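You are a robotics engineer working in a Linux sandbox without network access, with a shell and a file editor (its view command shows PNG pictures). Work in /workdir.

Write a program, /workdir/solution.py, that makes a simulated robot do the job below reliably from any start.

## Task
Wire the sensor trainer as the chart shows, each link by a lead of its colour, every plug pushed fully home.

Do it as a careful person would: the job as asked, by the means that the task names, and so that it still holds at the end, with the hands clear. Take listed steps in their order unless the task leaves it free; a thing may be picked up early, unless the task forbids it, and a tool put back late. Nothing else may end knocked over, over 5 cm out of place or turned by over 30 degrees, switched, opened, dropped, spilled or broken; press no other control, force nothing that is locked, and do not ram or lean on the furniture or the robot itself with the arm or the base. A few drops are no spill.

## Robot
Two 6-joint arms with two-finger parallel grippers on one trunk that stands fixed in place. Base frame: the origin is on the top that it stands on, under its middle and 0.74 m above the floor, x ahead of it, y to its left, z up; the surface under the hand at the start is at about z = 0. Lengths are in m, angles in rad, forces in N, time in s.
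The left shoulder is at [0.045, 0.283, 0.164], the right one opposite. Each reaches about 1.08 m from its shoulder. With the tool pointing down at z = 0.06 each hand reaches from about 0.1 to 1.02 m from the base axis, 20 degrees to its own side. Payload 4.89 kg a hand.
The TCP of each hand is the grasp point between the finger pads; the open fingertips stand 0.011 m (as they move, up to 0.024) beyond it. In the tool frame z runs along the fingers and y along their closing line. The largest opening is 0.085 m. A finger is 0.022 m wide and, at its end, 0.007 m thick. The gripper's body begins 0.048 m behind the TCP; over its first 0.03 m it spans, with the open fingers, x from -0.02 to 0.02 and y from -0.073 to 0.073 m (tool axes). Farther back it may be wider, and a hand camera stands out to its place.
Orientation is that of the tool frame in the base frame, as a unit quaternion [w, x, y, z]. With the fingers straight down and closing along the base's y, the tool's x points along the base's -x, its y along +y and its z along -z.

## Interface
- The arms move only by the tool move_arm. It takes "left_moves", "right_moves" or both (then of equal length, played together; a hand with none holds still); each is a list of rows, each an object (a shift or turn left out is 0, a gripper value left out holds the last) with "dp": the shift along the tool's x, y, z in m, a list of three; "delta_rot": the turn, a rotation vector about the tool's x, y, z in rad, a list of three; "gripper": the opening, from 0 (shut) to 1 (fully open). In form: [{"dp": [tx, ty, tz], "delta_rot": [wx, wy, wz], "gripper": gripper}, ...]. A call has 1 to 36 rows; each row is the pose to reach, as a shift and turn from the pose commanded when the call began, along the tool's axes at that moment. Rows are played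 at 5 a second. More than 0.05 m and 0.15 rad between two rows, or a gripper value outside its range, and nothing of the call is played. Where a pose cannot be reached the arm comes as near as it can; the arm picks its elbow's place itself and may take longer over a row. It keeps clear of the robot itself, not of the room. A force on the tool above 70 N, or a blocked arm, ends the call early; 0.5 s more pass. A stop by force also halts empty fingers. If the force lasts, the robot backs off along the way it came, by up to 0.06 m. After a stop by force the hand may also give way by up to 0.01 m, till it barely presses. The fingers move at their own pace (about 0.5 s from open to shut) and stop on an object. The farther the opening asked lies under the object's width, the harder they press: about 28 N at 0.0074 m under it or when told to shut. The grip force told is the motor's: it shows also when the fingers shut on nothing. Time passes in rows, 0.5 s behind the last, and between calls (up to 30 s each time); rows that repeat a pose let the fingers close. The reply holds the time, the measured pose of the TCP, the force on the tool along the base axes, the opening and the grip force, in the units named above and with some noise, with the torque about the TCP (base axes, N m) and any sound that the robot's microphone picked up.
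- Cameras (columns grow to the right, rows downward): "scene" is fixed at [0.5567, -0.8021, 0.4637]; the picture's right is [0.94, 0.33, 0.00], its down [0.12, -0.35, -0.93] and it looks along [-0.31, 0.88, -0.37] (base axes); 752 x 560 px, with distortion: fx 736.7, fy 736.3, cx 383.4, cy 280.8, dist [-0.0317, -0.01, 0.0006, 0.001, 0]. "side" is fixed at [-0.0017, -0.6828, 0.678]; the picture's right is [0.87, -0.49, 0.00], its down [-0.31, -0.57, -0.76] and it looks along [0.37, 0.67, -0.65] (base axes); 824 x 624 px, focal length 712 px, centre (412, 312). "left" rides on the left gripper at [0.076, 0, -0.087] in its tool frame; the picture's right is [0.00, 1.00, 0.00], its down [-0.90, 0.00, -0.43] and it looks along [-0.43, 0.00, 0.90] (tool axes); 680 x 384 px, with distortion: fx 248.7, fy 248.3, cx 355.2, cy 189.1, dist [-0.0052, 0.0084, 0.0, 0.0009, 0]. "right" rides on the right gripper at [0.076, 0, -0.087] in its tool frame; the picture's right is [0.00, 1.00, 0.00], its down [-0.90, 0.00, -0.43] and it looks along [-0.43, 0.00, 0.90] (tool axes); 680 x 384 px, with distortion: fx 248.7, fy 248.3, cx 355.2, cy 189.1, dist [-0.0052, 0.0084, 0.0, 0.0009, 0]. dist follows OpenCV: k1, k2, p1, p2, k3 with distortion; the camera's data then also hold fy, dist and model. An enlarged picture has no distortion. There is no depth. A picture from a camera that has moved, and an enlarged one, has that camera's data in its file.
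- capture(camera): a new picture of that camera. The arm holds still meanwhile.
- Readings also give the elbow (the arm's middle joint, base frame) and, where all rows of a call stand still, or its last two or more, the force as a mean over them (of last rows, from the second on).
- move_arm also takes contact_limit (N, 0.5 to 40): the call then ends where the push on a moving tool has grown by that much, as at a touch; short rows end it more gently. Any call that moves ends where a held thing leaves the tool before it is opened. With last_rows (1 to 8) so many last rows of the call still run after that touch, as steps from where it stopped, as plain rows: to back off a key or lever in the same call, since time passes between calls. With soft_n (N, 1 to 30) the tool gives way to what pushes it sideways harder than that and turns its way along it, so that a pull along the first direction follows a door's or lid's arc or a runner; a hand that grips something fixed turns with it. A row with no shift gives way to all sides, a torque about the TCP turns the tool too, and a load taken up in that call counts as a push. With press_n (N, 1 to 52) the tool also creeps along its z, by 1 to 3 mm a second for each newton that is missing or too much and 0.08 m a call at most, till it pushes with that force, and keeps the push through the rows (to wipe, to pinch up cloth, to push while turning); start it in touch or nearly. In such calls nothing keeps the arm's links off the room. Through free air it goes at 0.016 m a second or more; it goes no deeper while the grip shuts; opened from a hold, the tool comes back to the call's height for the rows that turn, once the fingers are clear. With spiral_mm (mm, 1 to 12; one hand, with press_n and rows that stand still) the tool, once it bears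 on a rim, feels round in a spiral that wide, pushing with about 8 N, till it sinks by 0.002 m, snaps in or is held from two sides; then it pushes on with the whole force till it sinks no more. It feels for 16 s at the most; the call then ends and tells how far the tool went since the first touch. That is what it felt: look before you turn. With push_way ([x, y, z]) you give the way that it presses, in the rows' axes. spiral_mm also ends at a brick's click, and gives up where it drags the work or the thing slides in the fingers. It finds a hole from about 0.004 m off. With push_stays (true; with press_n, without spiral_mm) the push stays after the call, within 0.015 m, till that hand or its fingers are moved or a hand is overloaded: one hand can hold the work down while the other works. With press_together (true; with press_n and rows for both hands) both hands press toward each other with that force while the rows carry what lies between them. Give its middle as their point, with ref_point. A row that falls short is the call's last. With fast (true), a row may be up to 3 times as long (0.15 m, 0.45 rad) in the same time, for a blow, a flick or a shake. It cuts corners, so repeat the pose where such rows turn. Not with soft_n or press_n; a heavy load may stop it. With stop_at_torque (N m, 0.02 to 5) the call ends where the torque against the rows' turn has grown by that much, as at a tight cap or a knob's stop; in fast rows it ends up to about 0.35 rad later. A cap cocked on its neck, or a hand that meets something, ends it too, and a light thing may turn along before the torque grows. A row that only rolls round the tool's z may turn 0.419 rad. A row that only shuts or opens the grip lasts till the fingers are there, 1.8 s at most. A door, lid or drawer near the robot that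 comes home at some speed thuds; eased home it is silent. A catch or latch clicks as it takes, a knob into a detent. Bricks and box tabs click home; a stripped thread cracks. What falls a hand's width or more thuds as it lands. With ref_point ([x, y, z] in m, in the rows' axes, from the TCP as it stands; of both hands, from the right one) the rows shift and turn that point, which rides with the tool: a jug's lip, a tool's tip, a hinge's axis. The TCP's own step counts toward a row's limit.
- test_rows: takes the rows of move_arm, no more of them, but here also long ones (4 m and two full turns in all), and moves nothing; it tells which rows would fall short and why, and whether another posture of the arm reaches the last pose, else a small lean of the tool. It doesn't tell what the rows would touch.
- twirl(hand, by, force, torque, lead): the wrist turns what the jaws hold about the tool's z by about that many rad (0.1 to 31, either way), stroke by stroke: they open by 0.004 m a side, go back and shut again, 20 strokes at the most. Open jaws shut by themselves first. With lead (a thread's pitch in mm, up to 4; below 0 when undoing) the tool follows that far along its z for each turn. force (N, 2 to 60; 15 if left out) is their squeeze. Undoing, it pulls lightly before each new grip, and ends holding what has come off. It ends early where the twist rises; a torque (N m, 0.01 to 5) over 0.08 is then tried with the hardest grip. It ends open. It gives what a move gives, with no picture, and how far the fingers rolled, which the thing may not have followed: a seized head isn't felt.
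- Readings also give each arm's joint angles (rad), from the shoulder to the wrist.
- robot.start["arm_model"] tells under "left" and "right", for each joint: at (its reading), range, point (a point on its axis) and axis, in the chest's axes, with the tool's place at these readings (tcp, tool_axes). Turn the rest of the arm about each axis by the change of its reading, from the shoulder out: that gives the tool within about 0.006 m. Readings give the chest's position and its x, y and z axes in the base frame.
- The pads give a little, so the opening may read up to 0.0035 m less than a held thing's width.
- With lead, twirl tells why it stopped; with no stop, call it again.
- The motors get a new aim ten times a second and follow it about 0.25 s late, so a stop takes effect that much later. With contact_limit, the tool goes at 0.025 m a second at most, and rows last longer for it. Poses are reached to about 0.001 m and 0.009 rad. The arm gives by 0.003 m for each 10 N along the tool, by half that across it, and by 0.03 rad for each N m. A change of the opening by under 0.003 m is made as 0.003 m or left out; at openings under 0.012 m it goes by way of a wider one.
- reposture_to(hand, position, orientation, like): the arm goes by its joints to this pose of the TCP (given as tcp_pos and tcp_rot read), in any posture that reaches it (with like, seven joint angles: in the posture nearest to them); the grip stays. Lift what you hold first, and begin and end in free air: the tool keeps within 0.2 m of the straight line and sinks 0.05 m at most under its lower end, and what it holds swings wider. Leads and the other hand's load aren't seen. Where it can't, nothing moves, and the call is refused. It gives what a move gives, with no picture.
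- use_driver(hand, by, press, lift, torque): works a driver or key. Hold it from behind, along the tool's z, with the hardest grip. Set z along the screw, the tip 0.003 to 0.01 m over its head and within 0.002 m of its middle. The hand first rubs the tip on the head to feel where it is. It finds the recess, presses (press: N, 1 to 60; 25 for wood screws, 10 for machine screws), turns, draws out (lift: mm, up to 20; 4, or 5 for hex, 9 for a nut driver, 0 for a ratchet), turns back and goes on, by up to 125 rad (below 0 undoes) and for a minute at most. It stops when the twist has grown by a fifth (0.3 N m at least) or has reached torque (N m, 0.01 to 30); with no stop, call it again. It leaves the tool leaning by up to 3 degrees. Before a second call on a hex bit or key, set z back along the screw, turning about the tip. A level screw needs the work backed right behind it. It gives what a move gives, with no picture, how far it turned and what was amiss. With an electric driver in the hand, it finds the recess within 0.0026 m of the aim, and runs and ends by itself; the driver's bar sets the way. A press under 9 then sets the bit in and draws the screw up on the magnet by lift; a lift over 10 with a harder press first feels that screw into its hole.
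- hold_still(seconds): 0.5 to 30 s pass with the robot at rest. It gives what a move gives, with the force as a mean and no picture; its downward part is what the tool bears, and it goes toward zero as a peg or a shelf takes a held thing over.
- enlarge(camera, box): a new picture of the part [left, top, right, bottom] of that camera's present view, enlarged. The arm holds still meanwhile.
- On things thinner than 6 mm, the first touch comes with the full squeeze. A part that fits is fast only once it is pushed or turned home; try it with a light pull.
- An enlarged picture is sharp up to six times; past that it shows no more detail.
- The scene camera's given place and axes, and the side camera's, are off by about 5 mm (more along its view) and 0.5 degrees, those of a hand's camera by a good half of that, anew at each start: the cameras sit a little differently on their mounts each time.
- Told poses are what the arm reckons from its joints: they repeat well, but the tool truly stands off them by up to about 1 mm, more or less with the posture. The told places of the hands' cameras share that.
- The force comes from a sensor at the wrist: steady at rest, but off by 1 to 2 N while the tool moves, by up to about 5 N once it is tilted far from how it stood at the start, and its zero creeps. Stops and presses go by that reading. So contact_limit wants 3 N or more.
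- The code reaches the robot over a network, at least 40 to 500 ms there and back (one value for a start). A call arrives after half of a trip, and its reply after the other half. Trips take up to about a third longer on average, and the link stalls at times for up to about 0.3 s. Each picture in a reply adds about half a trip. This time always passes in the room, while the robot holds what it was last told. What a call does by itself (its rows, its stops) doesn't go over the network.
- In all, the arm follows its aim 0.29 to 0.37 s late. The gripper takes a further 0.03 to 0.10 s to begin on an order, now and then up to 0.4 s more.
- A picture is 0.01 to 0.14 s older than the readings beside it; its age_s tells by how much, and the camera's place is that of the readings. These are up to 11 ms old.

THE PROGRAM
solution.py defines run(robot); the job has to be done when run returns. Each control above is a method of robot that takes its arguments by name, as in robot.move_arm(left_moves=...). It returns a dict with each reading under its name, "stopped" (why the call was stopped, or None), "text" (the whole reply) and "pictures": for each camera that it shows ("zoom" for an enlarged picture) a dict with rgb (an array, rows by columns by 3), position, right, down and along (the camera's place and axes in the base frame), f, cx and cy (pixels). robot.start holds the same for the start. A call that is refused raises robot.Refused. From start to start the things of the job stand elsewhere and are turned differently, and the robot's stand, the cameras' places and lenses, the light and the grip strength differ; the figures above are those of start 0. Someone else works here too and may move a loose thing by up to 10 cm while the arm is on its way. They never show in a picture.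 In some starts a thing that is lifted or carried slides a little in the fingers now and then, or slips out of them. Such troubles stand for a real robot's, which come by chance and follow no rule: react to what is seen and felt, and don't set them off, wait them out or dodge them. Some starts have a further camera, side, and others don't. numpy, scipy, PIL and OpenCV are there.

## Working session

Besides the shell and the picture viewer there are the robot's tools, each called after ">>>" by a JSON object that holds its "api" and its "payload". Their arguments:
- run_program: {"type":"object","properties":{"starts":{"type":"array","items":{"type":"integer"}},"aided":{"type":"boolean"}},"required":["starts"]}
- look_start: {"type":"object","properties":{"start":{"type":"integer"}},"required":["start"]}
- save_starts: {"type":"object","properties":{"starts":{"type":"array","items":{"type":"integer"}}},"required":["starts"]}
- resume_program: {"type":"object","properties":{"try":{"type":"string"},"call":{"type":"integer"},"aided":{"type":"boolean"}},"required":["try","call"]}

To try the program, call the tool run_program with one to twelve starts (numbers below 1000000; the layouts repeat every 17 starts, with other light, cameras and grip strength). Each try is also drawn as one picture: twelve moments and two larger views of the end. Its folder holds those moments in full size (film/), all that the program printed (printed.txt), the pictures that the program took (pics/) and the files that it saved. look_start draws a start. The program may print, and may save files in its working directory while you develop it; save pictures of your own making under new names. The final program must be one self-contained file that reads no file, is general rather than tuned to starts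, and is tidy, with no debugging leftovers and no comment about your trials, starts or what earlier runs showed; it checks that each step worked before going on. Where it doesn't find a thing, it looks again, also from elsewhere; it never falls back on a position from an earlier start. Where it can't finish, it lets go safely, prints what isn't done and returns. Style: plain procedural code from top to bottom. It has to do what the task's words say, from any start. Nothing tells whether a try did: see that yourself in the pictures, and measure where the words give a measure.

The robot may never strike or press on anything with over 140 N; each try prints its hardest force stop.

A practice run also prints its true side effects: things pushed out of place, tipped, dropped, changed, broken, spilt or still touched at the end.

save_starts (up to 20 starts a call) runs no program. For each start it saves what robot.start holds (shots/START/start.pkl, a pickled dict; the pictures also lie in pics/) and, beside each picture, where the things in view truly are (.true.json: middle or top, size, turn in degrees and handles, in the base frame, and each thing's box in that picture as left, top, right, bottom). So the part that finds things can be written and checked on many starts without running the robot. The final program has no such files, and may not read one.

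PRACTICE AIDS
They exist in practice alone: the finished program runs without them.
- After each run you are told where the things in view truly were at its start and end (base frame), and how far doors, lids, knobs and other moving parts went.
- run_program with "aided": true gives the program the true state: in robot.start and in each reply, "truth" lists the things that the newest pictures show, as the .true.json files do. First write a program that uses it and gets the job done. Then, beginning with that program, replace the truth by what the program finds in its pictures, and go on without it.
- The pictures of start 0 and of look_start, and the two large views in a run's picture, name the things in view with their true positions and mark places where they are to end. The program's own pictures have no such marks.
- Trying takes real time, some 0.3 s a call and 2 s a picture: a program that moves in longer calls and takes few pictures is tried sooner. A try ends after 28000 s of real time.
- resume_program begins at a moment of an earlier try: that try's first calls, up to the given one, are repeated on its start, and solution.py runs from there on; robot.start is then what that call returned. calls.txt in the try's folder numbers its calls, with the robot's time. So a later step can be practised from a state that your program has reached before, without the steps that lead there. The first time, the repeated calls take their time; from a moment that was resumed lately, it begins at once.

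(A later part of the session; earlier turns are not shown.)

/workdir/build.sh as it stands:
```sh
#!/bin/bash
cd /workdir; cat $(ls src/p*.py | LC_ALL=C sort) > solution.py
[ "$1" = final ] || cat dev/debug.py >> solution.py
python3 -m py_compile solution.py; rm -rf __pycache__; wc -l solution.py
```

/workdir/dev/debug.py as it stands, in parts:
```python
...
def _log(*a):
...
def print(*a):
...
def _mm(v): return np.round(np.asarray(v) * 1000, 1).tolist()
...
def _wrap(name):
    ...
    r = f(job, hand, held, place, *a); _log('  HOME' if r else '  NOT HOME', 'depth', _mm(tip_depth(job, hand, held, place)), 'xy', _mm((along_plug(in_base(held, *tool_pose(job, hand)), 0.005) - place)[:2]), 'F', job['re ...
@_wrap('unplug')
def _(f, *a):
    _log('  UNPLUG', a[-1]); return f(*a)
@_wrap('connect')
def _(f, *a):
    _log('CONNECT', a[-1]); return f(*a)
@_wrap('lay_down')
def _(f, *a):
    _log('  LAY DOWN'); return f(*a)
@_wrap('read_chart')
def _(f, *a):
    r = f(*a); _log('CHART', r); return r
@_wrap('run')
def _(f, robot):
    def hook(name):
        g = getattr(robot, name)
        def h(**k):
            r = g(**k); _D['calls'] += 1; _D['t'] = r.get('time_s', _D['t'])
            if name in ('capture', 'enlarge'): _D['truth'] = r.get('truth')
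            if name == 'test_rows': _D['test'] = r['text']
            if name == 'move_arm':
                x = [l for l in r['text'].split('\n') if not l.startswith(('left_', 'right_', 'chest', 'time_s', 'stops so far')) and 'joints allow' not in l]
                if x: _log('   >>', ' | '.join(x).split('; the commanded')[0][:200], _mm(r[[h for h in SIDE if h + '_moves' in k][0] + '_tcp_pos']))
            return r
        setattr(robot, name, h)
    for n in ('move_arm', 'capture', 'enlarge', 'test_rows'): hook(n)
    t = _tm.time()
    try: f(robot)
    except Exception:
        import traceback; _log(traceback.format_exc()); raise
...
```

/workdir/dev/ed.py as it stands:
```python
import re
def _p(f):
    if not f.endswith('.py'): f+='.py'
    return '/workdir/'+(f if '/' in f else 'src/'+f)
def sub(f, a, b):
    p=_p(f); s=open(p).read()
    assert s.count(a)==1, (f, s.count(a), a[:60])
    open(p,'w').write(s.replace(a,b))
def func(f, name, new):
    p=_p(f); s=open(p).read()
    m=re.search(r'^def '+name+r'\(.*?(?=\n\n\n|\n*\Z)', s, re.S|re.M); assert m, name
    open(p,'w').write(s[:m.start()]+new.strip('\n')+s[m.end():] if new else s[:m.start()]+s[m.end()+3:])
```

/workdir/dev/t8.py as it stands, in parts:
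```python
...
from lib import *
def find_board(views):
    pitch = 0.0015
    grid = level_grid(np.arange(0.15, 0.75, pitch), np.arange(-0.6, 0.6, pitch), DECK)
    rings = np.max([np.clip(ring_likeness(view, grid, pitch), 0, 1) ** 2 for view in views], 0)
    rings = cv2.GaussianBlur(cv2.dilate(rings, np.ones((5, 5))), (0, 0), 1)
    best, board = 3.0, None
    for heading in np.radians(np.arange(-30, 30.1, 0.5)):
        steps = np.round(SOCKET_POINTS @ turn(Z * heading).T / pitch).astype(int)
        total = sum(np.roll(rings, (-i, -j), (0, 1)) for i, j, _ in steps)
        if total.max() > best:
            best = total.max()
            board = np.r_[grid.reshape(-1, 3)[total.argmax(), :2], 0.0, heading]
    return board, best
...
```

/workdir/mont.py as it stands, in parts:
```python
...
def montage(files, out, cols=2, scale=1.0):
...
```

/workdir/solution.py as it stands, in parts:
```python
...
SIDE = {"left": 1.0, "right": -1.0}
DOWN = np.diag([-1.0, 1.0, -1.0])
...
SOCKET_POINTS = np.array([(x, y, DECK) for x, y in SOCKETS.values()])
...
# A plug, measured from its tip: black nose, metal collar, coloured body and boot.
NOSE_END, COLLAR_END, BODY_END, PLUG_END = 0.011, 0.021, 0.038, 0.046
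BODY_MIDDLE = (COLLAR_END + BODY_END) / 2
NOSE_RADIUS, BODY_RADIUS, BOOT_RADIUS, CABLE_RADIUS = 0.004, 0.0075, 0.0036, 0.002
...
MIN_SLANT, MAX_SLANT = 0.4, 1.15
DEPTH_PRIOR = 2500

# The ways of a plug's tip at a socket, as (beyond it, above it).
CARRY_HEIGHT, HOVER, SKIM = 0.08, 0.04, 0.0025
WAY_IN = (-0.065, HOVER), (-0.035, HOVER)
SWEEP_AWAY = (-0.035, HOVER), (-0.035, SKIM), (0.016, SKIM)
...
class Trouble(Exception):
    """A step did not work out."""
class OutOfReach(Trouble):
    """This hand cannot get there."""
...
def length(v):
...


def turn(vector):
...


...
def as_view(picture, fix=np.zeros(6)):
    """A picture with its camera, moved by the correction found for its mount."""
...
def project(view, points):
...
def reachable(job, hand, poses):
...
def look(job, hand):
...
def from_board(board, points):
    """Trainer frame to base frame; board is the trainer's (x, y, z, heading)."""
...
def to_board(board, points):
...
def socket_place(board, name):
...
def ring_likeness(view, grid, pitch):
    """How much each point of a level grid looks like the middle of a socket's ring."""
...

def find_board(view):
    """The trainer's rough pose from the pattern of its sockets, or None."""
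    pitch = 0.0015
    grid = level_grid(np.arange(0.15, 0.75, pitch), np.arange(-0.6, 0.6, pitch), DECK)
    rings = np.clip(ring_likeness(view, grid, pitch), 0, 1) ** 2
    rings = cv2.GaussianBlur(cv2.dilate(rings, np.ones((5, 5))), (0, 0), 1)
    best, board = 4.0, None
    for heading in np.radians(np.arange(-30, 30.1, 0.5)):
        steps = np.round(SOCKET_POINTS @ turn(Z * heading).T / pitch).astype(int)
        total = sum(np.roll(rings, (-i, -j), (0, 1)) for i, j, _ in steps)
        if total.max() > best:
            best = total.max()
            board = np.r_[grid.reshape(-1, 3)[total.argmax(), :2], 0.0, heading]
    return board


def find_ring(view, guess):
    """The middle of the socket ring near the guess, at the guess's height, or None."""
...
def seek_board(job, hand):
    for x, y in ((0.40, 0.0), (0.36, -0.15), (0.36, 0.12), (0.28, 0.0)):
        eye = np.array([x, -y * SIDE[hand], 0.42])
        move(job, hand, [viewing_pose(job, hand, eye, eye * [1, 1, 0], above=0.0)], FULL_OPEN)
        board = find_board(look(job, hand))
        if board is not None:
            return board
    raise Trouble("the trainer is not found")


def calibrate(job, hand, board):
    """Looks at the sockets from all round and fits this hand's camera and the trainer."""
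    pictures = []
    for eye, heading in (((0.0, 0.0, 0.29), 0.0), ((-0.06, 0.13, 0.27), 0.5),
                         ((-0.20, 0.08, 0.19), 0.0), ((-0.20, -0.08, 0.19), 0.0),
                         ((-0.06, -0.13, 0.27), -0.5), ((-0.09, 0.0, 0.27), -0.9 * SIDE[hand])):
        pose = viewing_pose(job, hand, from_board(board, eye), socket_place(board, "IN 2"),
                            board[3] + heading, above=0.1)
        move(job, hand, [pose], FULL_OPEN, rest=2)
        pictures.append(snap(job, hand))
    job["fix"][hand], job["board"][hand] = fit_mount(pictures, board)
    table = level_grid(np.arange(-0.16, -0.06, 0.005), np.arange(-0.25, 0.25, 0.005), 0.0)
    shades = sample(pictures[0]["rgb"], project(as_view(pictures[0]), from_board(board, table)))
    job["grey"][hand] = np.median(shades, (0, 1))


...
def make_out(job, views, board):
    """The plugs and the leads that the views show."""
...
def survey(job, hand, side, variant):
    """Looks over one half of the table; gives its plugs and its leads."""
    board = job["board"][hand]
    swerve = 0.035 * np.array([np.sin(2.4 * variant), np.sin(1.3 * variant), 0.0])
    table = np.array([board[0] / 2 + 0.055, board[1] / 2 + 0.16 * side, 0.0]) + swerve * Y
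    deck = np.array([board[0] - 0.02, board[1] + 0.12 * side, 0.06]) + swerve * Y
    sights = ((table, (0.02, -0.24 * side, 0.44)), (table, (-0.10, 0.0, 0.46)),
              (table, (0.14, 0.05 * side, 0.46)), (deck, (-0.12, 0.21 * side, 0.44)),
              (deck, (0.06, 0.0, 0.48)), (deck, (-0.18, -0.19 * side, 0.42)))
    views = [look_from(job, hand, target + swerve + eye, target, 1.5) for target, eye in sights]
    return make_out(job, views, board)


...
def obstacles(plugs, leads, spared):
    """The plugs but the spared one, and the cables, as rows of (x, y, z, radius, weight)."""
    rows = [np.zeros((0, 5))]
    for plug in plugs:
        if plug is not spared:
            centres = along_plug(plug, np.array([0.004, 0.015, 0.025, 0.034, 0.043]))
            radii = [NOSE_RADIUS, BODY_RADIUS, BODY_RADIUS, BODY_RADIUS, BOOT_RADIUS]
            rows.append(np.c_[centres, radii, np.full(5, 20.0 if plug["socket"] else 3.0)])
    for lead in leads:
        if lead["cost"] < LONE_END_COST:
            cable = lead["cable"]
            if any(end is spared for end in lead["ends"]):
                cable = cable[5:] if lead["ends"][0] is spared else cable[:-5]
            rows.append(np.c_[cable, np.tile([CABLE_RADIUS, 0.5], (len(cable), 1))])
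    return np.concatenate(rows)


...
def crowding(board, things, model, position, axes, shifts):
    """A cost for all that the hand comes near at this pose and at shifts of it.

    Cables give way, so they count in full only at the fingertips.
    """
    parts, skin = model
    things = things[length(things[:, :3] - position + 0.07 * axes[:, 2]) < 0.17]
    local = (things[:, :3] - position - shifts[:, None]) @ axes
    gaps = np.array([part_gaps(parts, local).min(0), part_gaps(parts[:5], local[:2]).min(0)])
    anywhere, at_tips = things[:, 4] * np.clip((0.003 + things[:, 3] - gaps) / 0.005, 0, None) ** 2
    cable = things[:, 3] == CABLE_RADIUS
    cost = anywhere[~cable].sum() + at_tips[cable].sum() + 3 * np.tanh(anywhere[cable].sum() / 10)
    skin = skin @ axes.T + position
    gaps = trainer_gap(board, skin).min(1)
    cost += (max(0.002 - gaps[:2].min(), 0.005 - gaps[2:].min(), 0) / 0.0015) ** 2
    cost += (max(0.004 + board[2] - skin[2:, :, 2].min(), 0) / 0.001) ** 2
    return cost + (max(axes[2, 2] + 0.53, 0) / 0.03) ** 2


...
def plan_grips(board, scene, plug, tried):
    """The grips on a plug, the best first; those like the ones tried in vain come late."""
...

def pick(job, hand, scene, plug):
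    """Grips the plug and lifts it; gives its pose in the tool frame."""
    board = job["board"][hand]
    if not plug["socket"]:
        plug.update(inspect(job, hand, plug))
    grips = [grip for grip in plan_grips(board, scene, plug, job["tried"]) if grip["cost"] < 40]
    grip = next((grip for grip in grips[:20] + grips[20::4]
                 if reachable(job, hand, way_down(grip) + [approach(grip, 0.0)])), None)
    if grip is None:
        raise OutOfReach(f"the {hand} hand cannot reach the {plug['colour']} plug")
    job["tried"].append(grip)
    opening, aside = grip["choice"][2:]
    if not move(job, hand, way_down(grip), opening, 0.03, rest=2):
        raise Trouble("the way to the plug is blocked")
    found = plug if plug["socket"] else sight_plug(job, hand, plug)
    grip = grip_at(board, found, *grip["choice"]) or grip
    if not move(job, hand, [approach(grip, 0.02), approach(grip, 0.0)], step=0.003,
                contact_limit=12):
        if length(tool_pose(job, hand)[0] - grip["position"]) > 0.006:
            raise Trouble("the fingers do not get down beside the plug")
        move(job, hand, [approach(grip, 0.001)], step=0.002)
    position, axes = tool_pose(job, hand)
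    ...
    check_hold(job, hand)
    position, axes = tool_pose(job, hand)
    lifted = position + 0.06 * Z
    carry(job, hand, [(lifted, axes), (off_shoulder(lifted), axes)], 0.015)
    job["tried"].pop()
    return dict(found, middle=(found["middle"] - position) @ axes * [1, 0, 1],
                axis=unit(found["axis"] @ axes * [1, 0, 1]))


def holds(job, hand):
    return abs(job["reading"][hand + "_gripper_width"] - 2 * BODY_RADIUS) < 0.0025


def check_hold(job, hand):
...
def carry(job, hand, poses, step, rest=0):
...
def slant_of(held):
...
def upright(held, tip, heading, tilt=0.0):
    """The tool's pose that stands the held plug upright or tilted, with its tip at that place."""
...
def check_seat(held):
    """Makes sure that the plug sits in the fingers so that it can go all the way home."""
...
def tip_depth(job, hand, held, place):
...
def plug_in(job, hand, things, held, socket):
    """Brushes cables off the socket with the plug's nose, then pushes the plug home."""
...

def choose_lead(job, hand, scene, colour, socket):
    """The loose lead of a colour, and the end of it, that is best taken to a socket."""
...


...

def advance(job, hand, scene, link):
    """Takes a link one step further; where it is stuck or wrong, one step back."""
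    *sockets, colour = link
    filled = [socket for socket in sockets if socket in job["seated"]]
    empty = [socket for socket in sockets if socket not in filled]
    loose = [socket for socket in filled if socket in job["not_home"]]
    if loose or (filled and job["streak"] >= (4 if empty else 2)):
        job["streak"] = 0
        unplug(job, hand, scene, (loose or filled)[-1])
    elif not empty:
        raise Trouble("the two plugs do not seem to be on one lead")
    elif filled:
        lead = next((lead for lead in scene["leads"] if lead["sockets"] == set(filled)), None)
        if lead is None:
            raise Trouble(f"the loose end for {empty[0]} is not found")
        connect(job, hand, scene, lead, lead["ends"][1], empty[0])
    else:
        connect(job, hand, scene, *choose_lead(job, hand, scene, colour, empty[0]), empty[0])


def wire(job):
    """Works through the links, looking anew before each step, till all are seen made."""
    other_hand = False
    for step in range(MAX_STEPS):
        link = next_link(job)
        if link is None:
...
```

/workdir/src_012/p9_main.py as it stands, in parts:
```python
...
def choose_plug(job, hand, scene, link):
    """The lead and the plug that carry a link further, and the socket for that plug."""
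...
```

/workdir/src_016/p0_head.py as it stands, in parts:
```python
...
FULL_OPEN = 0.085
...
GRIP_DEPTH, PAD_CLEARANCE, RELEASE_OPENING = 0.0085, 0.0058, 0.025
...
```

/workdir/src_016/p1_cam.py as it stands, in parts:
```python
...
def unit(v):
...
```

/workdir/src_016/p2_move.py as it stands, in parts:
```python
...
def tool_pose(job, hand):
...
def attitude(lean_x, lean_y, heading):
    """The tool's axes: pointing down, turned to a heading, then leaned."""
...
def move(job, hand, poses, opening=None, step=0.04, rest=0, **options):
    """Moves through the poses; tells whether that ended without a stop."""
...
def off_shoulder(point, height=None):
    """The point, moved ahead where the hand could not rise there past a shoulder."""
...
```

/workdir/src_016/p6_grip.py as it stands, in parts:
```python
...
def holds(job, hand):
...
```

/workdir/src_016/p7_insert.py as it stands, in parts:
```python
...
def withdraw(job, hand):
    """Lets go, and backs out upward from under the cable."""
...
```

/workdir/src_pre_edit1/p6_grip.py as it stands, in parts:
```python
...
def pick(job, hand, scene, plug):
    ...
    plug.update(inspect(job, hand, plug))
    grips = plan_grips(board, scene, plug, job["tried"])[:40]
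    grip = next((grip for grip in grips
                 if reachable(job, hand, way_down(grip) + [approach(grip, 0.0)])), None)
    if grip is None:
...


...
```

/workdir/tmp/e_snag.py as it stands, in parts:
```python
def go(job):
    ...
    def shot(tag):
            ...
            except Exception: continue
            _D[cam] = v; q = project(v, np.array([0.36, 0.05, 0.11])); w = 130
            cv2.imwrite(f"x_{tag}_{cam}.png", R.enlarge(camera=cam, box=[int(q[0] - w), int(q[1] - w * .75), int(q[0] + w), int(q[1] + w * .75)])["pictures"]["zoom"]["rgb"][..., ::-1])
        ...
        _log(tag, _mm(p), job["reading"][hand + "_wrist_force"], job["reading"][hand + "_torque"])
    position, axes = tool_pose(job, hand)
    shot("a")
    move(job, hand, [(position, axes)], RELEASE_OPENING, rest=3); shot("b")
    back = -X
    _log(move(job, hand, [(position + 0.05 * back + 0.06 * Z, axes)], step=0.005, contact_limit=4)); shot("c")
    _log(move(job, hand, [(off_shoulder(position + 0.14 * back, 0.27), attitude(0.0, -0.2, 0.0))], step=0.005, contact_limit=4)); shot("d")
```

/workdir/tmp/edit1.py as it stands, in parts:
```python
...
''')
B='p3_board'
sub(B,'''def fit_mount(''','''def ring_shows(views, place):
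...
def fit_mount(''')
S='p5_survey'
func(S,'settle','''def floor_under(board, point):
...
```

```bash
cd /workdir; cut -c1-160 runs/017_start18/log.txt; python3 -c "
import glob,cv2,numpy as np; from mont import montage
fs=[f for f in sorted(glob.glob('runs/017_start18/x_*.png')) if '_b_' not in f]; print(fs)
montage([cv2.resize((255*(cv2.imread(f)/255.)**.6).astype(np.uint8),(480,340)) for f in fs],'tmp/d.png',len(fs)//3,1)"
```

```text
[5 0s] a [415.1, 90.6, 76.5] [0.3, 1.1, 6.8] [-0.25, -0.16, -0.34]
[9 588s] b [415.1, 90.6, 76.5] [-0.1, 2.1, -0.4] [-0.21, 0.01, -0.31]
[10 592s]    >> stopped in row 14 (right hand): the force on the tool changed by as much as was asked [378.9, 90.5, 118.3]
[10 592s] False
[13 592s] c [378.9, 90.5, 118.3] [0.7, 1.5, -2.1] [-0.08, -0.06, -0.18]
[14 594s]    >> stopped in row 3 (right hand): the force on the tool changed by as much as was asked [376.9, 90.8, 119.9]
[14 594s] False
[17 594s] d [376.9, 90.8, 119.9] [0.9, 1.8, -2.6] [-0.1, -0.07, -0.19]
[17 594s] real 55
['runs/017_start18/x_a_hand.png', 'runs/017_start18/x_a_scene.png', 'runs/017_start18/x_a_side.png', 'runs/017_start18/x_c_hand.png', 'runs/017_start18/x_c_scene.png', 'runs/017_start18/x_c_side.png', 'runs/017_start18/x_d_hand.png', 'runs/017_start18/x_d_scene.png', 'runs/017_start18/x_d_side.png']
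```

View /workdir/tmp/d.png

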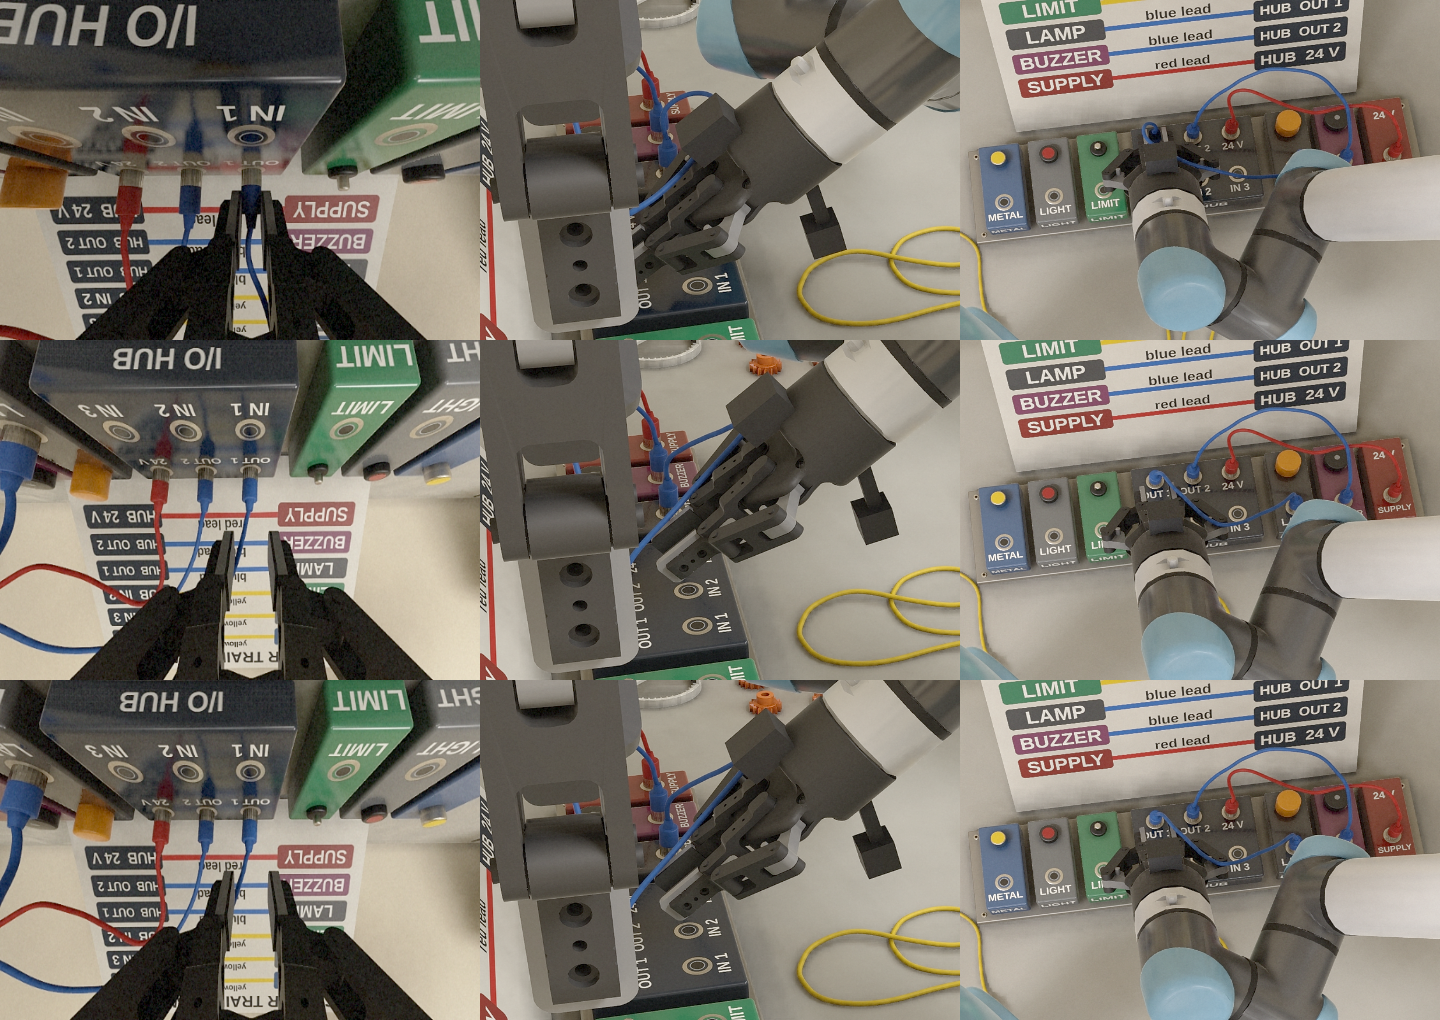

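```bash
cd /workdir && python3 - <<'E'
s=open('tmp/e_snag.py').read()
s=s.replace('np.array([0.36, 0.05, 0.11])); w = 130','tool_pose(job, hand)[0] - 0.055 * tool_pose(job, hand)[1][:, 2]); w = 68')
a=s.index('    shot("a")')
s=s[:a]+'''    move(job, hand, [(position, axes)], RELEASE_OPENING, rest=3)
    back = -X
    _log(move(job, hand, [(position + 0.05 * back + 0.06 * Z, axes)], step=0.005, contact_limit=4)); shot("a")
    move(job, hand, [tool_pose(job, hand)], FULL_OPEN, rest=4); shot("c")
    _log(move(job, hand, [(position + 0.11 * back + 0.06 * Z, axes)], step=0.005, contact_limit=4)); shot("d")
'''
open('tmp/e_snag.py','w').write(s)
E
./exp.sh tmp/e_snag.py 016_start18:7:252
```

```text
(no output)
```

>>> {"api": "resume_program", "payload": {"try": "016_start18", "call": 252}}

```text
start 18: the program ran to its end; ended at 597 s after 15 calls; force stops 0; side effects: lead3 blue is still touched; picture: runs/018_start18/film.png
truly, at the start (base frame, m): yellow lead middle [0.307, 0.356, 0.003]; yellow plug middle [0.209, 0.353, 0.008], turned -73.0 degrees; yellow plug middle [0.224, 0.304, 0.008], turned -73.0 degrees; yellow lead middle [0.167, 0.052, 0.003]; yellow plug middle [0.084, 0.105, 0.008], turned -107.0 degrees; yellow plug middle [0.069, 0.055, 0.008], turned -107.0 degrees; yellow lead middle [0.244, 0.071, 0.004]; yellow plug middle [0.155, 0.114, 0.008], turned -100.0 degrees; yellow plug middle [0.146, 0.063, 0.007], turned -100.0 degrees; blue lead middle [0.341, -0.048, 0.032]; blue plug middle [0.279, 0.009, 0.008], turned -115.0 degrees; blue plug middle [0.257, -0.038, 0.008], turned -115.0 degrees; blue lead middle [0.255, -0.089, 0.003]; blue plug middle [0.159, -0.057, 0.008], turned -87.0 degrees; blue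 plug middle [0.162, -0.109, 0.008], turned -87.0 degrees; red lead middle [0.328, -0.216, 0.003]
truly, at the end (base frame, m): yellow lead middle [0.307, 0.356, 0.003]; yellow plug middle [0.209, 0.353, 0.008], turned -73.0 degrees; yellow plug middle [0.224, 0.304, 0.008], turned -73.0 degrees; yellow lead middle [0.167, 0.052, 0.003]; yellow plug middle [0.084, 0.105, 0.008], turned -107.0 degrees; yellow plug middle [0.069, 0.055, 0.008], turned -107.0 degrees; yellow lead middle [0.243, 0.072, 0.004]; yellow plug middle [0.155, 0.113, 0.008], turned -100.0 degrees; yellow plug middle [0.144, 0.064, 0.008], turned -99.0 degrees; blue lead middle [0.361, 0.018, 0.13]; blue plug middle [0.431, 0.088, 0.055], turned -157.0 degrees; blue plug middle [0.377, -0.065, 0.054], turned -95.0 degrees; blue lead middle [0.429, -0.051, 0.136]; blue plug middle [0.434, 0.045, 0.054], turned -130.0 degrees; blue plug middle [0.378, -0.125, 0.054], turned -93.0 degrees; red lead middle [0.419, -0.085, 0.119]
```

```bash
cd /workdir && cat > dev/xm.py <<'E'
import glob,cv2,sys,numpy as np; sys.path.insert(0,'.'); from mont import montage
fs=sorted(glob.glob(sys.argv[1])); n=int(sys.argv[2]); w=1440//n
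ims=[]
for f in fs:
    im=cv2.imread(f); im=cv2.resize((255*(im/255.)**.65).astype(np.uint8),(w,w*im.shape[0]//im.shape[1]),interpolation=cv2.INTER_AREA) if 'hand' not in f else cv2.resize((255*(im/255.)**.65).astype(np.uint8),(w,w*3//4)); cv2.putText(im,f[9:-4],(3,12),0,.4,(0,255,255)); ims.append(im)
montage(ims,'tmp/d.png',n,1)
E
cut -c1-160 runs/018_start18/log.txt; python3 dev/xm.py 'runs/018_start18/x_*.png' 3
```

```text
[2 590s]    >> stopped in row 14 (right hand): the force on the tool changed by as much as was asked [379.2, 90.6, 118.2]
[2 590s] False
[7 590s] a [379.2, 90.6, 118.2] [0.7, 1.9, -2.0] [-0.14, -0.06, -0.23]
[11 594s] c [381.1, 90.8, 114.4] [7.4, 3.2, -10.7] [0.35, -0.07, 0.22]
[12 596s]    >> stopped in row 3 (right hand): the force on the tool changed by as much as was asked [379.3, 90.9, 111.7]
[12 596s] False
[15 596s] d [379.3, 90.9, 111.7] [4.6, 3.0, -5.9] [0.09, 0.03, 0.02]
[15 596s] real 39
```

View /workdir/tmp/d.png

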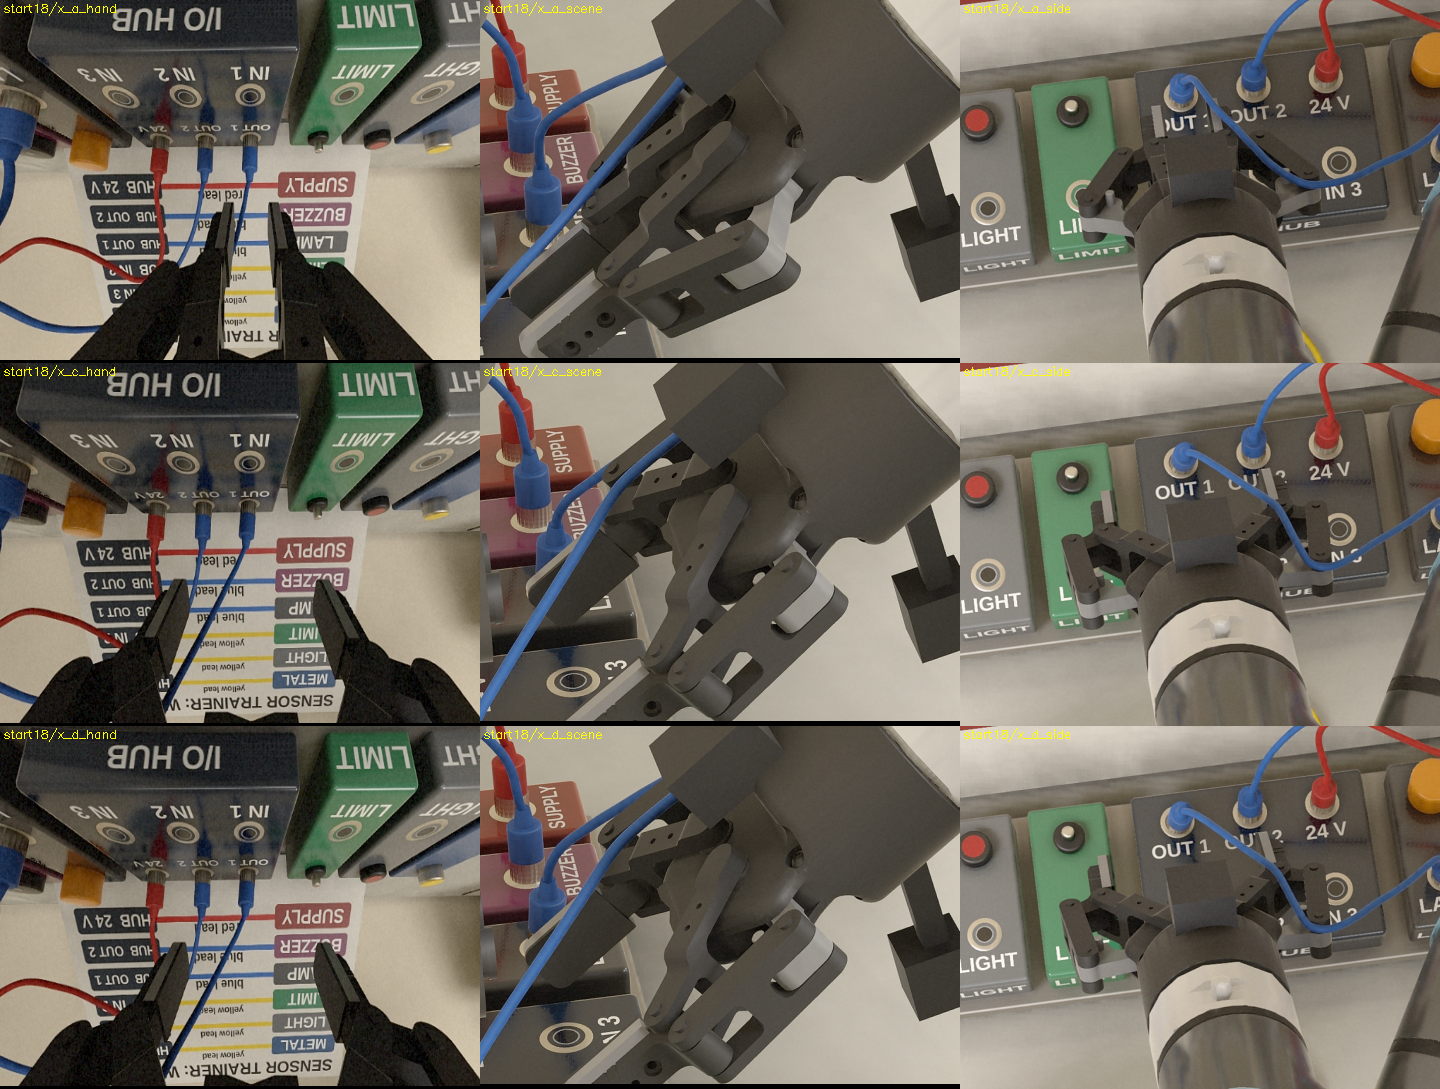

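```bash
cd /workdir && cat > tmp/edit3.py <<'E'
import sys; sys.path.insert(0,'dev')
from ed import *
func('p7_insert','withdraw','''def withdraw(job, hand):
    """Lets go and backs away, tipping the hand so that a cable lying on it slides off."""
    position, axes = tool_pose(job, hand)
    if position[2] > 0.25 and not holds(job, hand):
        return
    move(job, hand, [(position, axes)], RELEASE_OPENING, rest=3)
    back = unit(np.cross(Z, axes[:, 1]))
    back *= np.clip(-2 * back[0], 0, 1)
    position[2] = max(position[2], 0.11)
    move(job, hand, [(position + 0.025 * back, axes)], step=0.01)
    for heading, limit in ((0.0, 4), (0.8, 4), (-0.8, 4), (0.0, 25)):
        axes = attitude(0.0, 0.25, heading)
        places = (position + 0.04 * back, off_shoulder(position + 0.09 * back),
                  off_shoulder(position + 0.12 * back, 0.26))
        if move(job, hand, [(place, axes) for place in places], step=0.01, contact_limit=limit):
            return
''')
E
python3 tmp/edit3.py; python3 - <<'E'
s=open('tmp/e_snag.py').read()
a=s.index('    position, axes = tool_pose(job, hand)')
s=s[:a]+'''    withdraw(job, hand); shot("d")
'''
open('tmp/e_snag.py','w').write(s)
E
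./exp.sh tmp/e_snag.py 016_start18:7:252
```

```text
(no output)
```

>>> {"api": "resume_program", "payload": {"try": "016_start18", "call": 252}}

```text
start 18: the program ran to its end; ended at 600 s after 8 calls; force stops 0; side effects: none; picture: runs/019_start18/film.png
truly, at the start (base frame, m): yellow lead middle [0.307, 0.356, 0.003]; yellow plug middle [0.209, 0.353, 0.008], turned -73.0 degrees; yellow plug middle [0.224, 0.304, 0.008], turned -73.0 degrees; yellow lead middle [0.167, 0.052, 0.003]; yellow plug middle [0.084, 0.105, 0.008], turned -107.0 degrees; yellow plug middle [0.069, 0.055, 0.008], turned -107.0 degrees; yellow lead middle [0.244, 0.071, 0.004]; yellow plug middle [0.155, 0.114, 0.008], turned -100.0 degrees; yellow plug middle [0.146, 0.063, 0.007], turned -100.0 degrees; blue lead middle [0.341, -0.048, 0.032]; blue plug middle [0.279, 0.009, 0.008], turned -115.0 degrees; blue plug middle [0.257, -0.038, 0.008], turned -115.0 degrees; blue lead middle [0.255, -0.089, 0.003]; blue plug middle [0.159, -0.057, 0.008], turned -87.0 degrees; blue plug middle [0.162, -0.109, 0.008], turned -87.0 degrees; red lead middle [0.328, -0.216, 0.003]
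truly, at the end (base frame, m): yellow lead middle [0.307, 0.356, 0.003]; yellow plug middle [0.209, 0.353, 0.008], turned -73.0 degrees; yellow plug middle [0.224, 0.304, 0.008], turned -73.0 degrees; yellow lead middle [0.167, 0.052, 0.003]; yellow plug middle [0.084, 0.105, 0.008], turned -107.0 degrees; yellow plug middle [0.069, 0.055, 0.008], turned -107.0 degrees; yellow lead middle [0.243, 0.072, 0.004]; yellow plug middle [0.155, 0.113, 0.008], turned -100.0 degrees; yellow plug middle [0.144, 0.064, 0.008], turned -99.0 degrees; blue lead middle [0.374, 0.026, 0.118]; blue plug middle [0.434, 0.09, 0.054], turned -157.0 degrees; blue plug middle [0.378, -0.067, 0.054], turned -95.0 degrees; blue lead middle [0.429, -0.051, 0.136]; blue plug middle [0.434, 0.045, 0.054], turned -130.0 degrees; blue plug middle [0.378, -0.125, 0.054], turned -93.0 degrees; red lead middle [0.419, -0.085, 0.119]
```

```bash
cd /workdir && cut -c1-160 runs/019_start18/log.txt; tail -5 runs/019_start18/calls.txt
```

```text
[8 599s] d [294.8, 91.8, 260.0] [-0.3, -0.6, -0.7] [0.11, -0.06, -0.02]
[8 599s] real 37
256 599.3 s capture
257 599.6 s enlarge
258 599.8 s capture
259 600.1 s enlarge
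260 600.4 s capture
```

```bash
cd /workdir && cat > tmp/edit4.py <<'E'
import sys; sys.path.insert(0,'dev')
from ed import *
H='p0_head'
sub(H,'0.011, 0.021, 0.038, 0.046','0.011, 0.021, 0.0375, 0.046')
sub(H,'''# The ways of a plug's tip at a socket, as (beyond it, above it).
CARRY_HEIGHT, HOVER, SKIM = 0.08, 0.04, 0.0025
''','''# Where the other plug's tip hangs when the hand holds a lead up by one plug.
HANG_ASIDE, HANG_BELOW = 0.05, 0.31

# The ways of a plug's tip at a socket, as (beyond it, above it).
HOVER, SKIM = 0.04, 0.0025
''')
B='p3_board'
sub(B,'def find_board(view):','def find_board(views):')
sub(B,'rings = np.clip(ring_likeness(view, grid, pitch), 0, 1) ** 2','rings = np.max([ring_likeness(view, grid, pitch) for view in views], 0).clip(0, 1) ** 2')
sub(B,'best, board = 4.0, None','best, board = 3.5, None')
sub(B,'find_board(look(job, hand))','find_board([look(job, hand)])')
sub(B,'''def calibrate(''','''def track_board(job, hand, views):
    """Takes the trainer's pose anew if the views show that it has shifted."""
    old, rough = job["board"][hand], find_board(views)
    if rough is None:
        return
    rough[2] = old[2]
    pairs = [(point, find_ring(view, from_board(rough, point)))
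             for view in views for point in SOCKET_POINTS]
    pairs = np.reshape([pair for pair in pairs if pair[1] is not None], (-1, 2, 3))

    def misfit(board):
        return np.r_[(from_board(board, pairs[:, 0]) - pairs[:, 1]).ravel(), 0.1 * (board - rough)]

    new = least_squares(misfit, rough, x_scale=1e-3, loss="cauchy", f_scale=0.001).x
    shift = length(from_board(new, SOCKET_POINTS) - from_board(old, SOCKET_POINTS)).max()
    if shift > 0.001 + 0.02 / (len(pairs) + 5):
        job["board"] = dict.fromkeys(SIDE, new)


def calibrate(''')
S='p5_survey'
sub(S,'''    return make_out(job, views, board)''','''    track_board(job, hand, views)
    return make_out(job, views, job["board"][hand])''')
G='p6_grip'
sub(G,'20.0 if plug["socket"] else 3.0','20.0 if plug["socket"] else 5.0')
sub(G,'0.005 - gaps[2:].min(), 0) / 0.0015) ** 2','0.005 - gaps[2:].min(), 0) / 0.0008) ** 2')
sub(G,'def pick(job, hand, scene, plug):','def pick(job, hand, scene, plug, max_cost):')
sub(G,'''    grips = [grip for grip in plan_grips(board, scene, plug, job["tried"]) if grip["cost"] < 40]
''','''    grips = plan_grips(board, scene, plug, job["tried"])
    grips = [grip for grip in grips if grip["cost"] < max_cost]
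''')
sub(G,'''f"the {hand} hand cannot reach the {plug['colour']} plug"''','''f"the {hand} hand cannot get at the {plug['colour']} plug"''')
sub(G,'''    lifted = position + 0.06 * Z
    carry(job, hand, [(lifted, axes), (off_shoulder(lifted), axes)], 0.015)
''','''    lifted = position + 0.06 * Z
    job["not_home"].add(plug["socket"])
    carry(job, hand, [(lifted, axes), (off_shoulder(lifted), axes)], 0.015)
    job["seated"].pop(plug["socket"], None)
''')
func(G,'holds','''def holds(job, hand):
    return (abs(job["reading"][hand + "_gripper_width"] - 2 * BODY_RADIUS) < 0.0025
            and job["reading"][hand + "_gripper_force"] > 5)
''')
I='p7_insert'
func(I,'line_up','')
func(I,'lay_down','''def clear_spots(board, things, anchor):
    """Places and headings for a plug that lies with its cable toward the anchor, the best first."""
    choices = []
    for distance, heading in itertools.product((0.16, 0.185, 0.21), np.arange(-1.0, 1.01, 0.1)):
        ahead = turn(Z * heading) @ X
        tip = np.r_[anchor[:2], board[2]] - distance * ahead
        x, y, _ = to_board(board, tip)
        nearness = length(tip + 0.03 * ahead - things[:, :3]) / (0.02 + 2.7 * things[:, 3])
        outside = np.maximum([x + 0.17, off_shoulder(tip)[0] - tip[0] - 0.02, abs(tip[1]) - 0.3], 0)
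        cost = things[:, 4] @ np.exp(-nearness ** 2) + ((outside / 0.02) ** 2).sum() + 8 * abs(y)
        choices.append((cost, tip, heading))
    return [choice[1:] for choice in sorted(choices, key=lambda choice: choice[0])]


def lay_out(job, hand, things, place):
    """Lifts a lead till it hangs free of the others, and lays its lower plug on a clear spot.

    It hangs on the hub's side of the hand, so that it ends up without a twist.
    """
    board = job["board"][hand]
    swing = -2.0 * np.sign(to_board(board, place)[1])
    axes = attitude(0.0, 0.0, swing)
    tip, heading = clear_spots(board, things, place)[0]
    ahead = turn(Z * heading) @ X
    foot = tip - HANG_ASIDE * turn(Z * swing) @ X
    position = tool_pose(job, hand)[0]
    carry(job, hand, [(off_shoulder(position, HANG_BELOW + 0.1), DOWN)], 0.015)
    carry(job, hand, [(off_shoulder(foot + along * ahead, HANG_BELOW + above), axes)
                      for along, above in ((0.0, 0.1), (0.0, 0.02), (0.07, -0.05), (0.12, -0.14))],
          0.01)


def lay_down(job, hand, things, held, anchor):
    """Lays the held plug flat on a clear spot before the trainer."""
    board = job["board"][hand]
    position, axes = tool_pose(job, hand)
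    position[2] = max(position[2], 0.1)
    poses = [(position, axes), (np.r_[min(position[0], board[0] - 0.09), position[1:]], axes)]
    for tip, heading in clear_spots(board, things, anchor)[:24]:
        position, axes = upright(held, tip, heading, min(np.pi / 2, slant_of(held) + 0.65))
        if reachable(job, hand, poses + [(position + 0.08 * Z, axes), (position, axes)]):
            poses.append((position + 0.08 * Z, axes))
            break
    move(job, hand, poses, step=0.02)
    position, axes = tool_pose(job, hand)
    position[2] += tip_depth(job, hand, held, board) + 0.012
    move(job, hand, [(position, axes)], step=0.005, contact_limit=6)
''')
P='p9_main'
func(P,'choose_lead','''def choose_plug(job, hand, scene, colour, socket):
    """The end of a loose lead of that colour that is best taken to a socket."""
    board = job["board"][hand]
    place, choices = socket_place(board, socket), []
    for lead in scene["leads"]:
        if lead["colour"] != colour or lead["sockets"]:
            continue
        for plug in lead["ends"]:
            cost = min((grip["cost"] for grip in plan_grips(board, scene, plug, job["tried"])),
                       default=TIGHT_GRIP)
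            cost += 20 * length(plug["middle"] - place) + 0.2 * lead["cost"]
            cost += 8 * sum(length(plug["middle"] - spot) < 0.01 for spot in job["chosen"])
            choices.append((cost, plug))
    if not choices:
        raise OutOfReach(f"no loose {colour} lead is found")
    _, plug = min(choices, key=lambda choice: choice[0])
    job["chosen"].append(plug["middle"])
    return plug
''')
func(P,'connect','''def other_leads(scene, plug):
    """The obstacles that do not belong to a plug's own lead."""
    own = next((lead["ends"] for lead in scene["leads"] if any(end is plug for end in lead["ends"])),
               ())
    return obstacles([other for other in scene["plugs"] if all(end is not other for end in own)],
                     [lead for lead in scene["leads"] if lead["ends"] is not own], plug)


def connect(job, hand, scene, plug, socket, link):
    """Brings a plug home in one of a link's sockets, or else lays it down."""
    mate = link[socket == link[0]]
    anchor = socket_place(job["board"][hand], mate if mate in job["seated"] else socket)
    second = mate in job["seated"] and not plug["socket"]
    held = pick(job, hand, scene, plug, EASY_GRIP if second else TIGHT_GRIP)
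    try:
        check_seat(held)
        if mate not in job["seated"]:
            lay_out(job, hand, other_leads(scene, plug), anchor)
        seated = [other for other in scene["plugs"] if other["socket"]]
        plug_in(job, hand, obstacles(seated, [], plug), held, socket)
    except Trouble:
        if holds(job, hand):
            lay_down(job, hand, other_leads(scene, plug), held, anchor)
        raise
''')
func(P,'unplug','')
func(P,'advance','''def advance(job, hand, scene, link):
    """Takes a link one step further; where it is stuck or wrong, one step back."""
    *sockets, colour = link
    seated = {plug["socket"]: plug for plug in scene["plugs"]}
    filled = [socket for socket in sockets if socket in seated]
    empty = [socket for socket in sockets if socket not in seated]
    loose = [socket for socket in filled if socket in job["not_home"]]
    if not filled:
        plug = choose_plug(job, hand, scene, colour, empty[0])
        connect(job, hand, scene, plug, empty[0], link)
    elif loose or (empty and job["streak"] >= 3):
        socket, job["streak"] = (loose or filled)[-1], 0
        connect(job, hand, scene, seated[socket], socket, link)
    elif empty:
        lead = next((lead for lead in scene["leads"] if lead["sockets"] == set(filled)), None)
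        if lead is None:
            raise Trouble(f"the loose end for {empty[0]} is not found")
        connect(job, hand, scene, lead["ends"][1], empty[0], link)
    elif job["streak"] >= 2:
        plug = seated[filled[-1]]
        held = pick(job, hand, scene, plug, TIGHT_GRIP)
        lay_down(job, hand, other_leads(scene, plug), held, plug["middle"])
    else:
        raise Trouble("the two plugs do not seem to be on one lead")
''')
sub(H,'''DEPTH_PRIOR = 2500
''','''EASY_GRIP, TIGHT_GRIP = 13.0, 40.0
DEPTH_PRIOR = 2500
''')
s=open('dev/debug.py').read()
a=s.index("@_wrap('unplug')"); b=s.index("@_wrap('lay_down')")
s=s[:a]+'''@_wrap('connect')
def _(f, *a):
    _log('CONNECT', a[-2], 'REPLUG' if a[-3]['socket'] else ''); return f(*a)
@_wrap('clear_spots')
def _(f, *a):
    r = f(*a); _log('  SPOT', _mm(r[0][0]), round(r[0][1], 2)); return r
@_wrap('track_board')
def _(f, job, hand, views):
    b = job['board'][hand]; f(job, hand, views)
    if b is not job['board'][hand]: _log('PRINT BOARD MOVED', _mm(job['board'][hand] - b))
_FILM = True
def _shot(job, tag):
    R = job['robot']; v = as_view(R.start['pictures']['scene']); q = project(v, np.array([0.33, -0.12, 0.2])); w = 260
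    box = [int(max(q[0] - w, 0)), int(max(q[1] - w, 0)), int(min(q[0] + w, 752)), int(min(q[1] + w, 560))]
    cv2.imwrite(f"x_{_D['calls']:04d}.png", R.enlarge(camera='scene', box=box)['pictures']['zoom']['rgb'][..., ::-1])
    _log('  SHOT', _mm(tool_pose(job, job['hand'])[0]), [(t['name'][:1], _mm(t['centre']), t.get('tilt')) for t in _D['truth'] or [] if 'plug' in t['name'] and 'centre' in t and t['centre'][2] > 0.013 and abs(t['centre'][2] - 0.054) > 0.0011])
@_wrap('carry')
def _(f, job, hand, poses, *a):
    if not _D.get('film'): return f(job, hand, poses, *a)
    for p in poses: f(job, hand, [p], *a); _shot(job, '')
@_wrap('lay_out')
def _(f, *a):
    _D['film'] = _FILM
    try: return f(*a)
    finally: _D['film'] = False
'''+s[b:]
open('dev/debug.py','w').write(s)
E
python3 tmp/edit4.py && ./build.sh && echo "MAX_STEPS = 6" >> solution.py
```

```text
1556 solution.py
```

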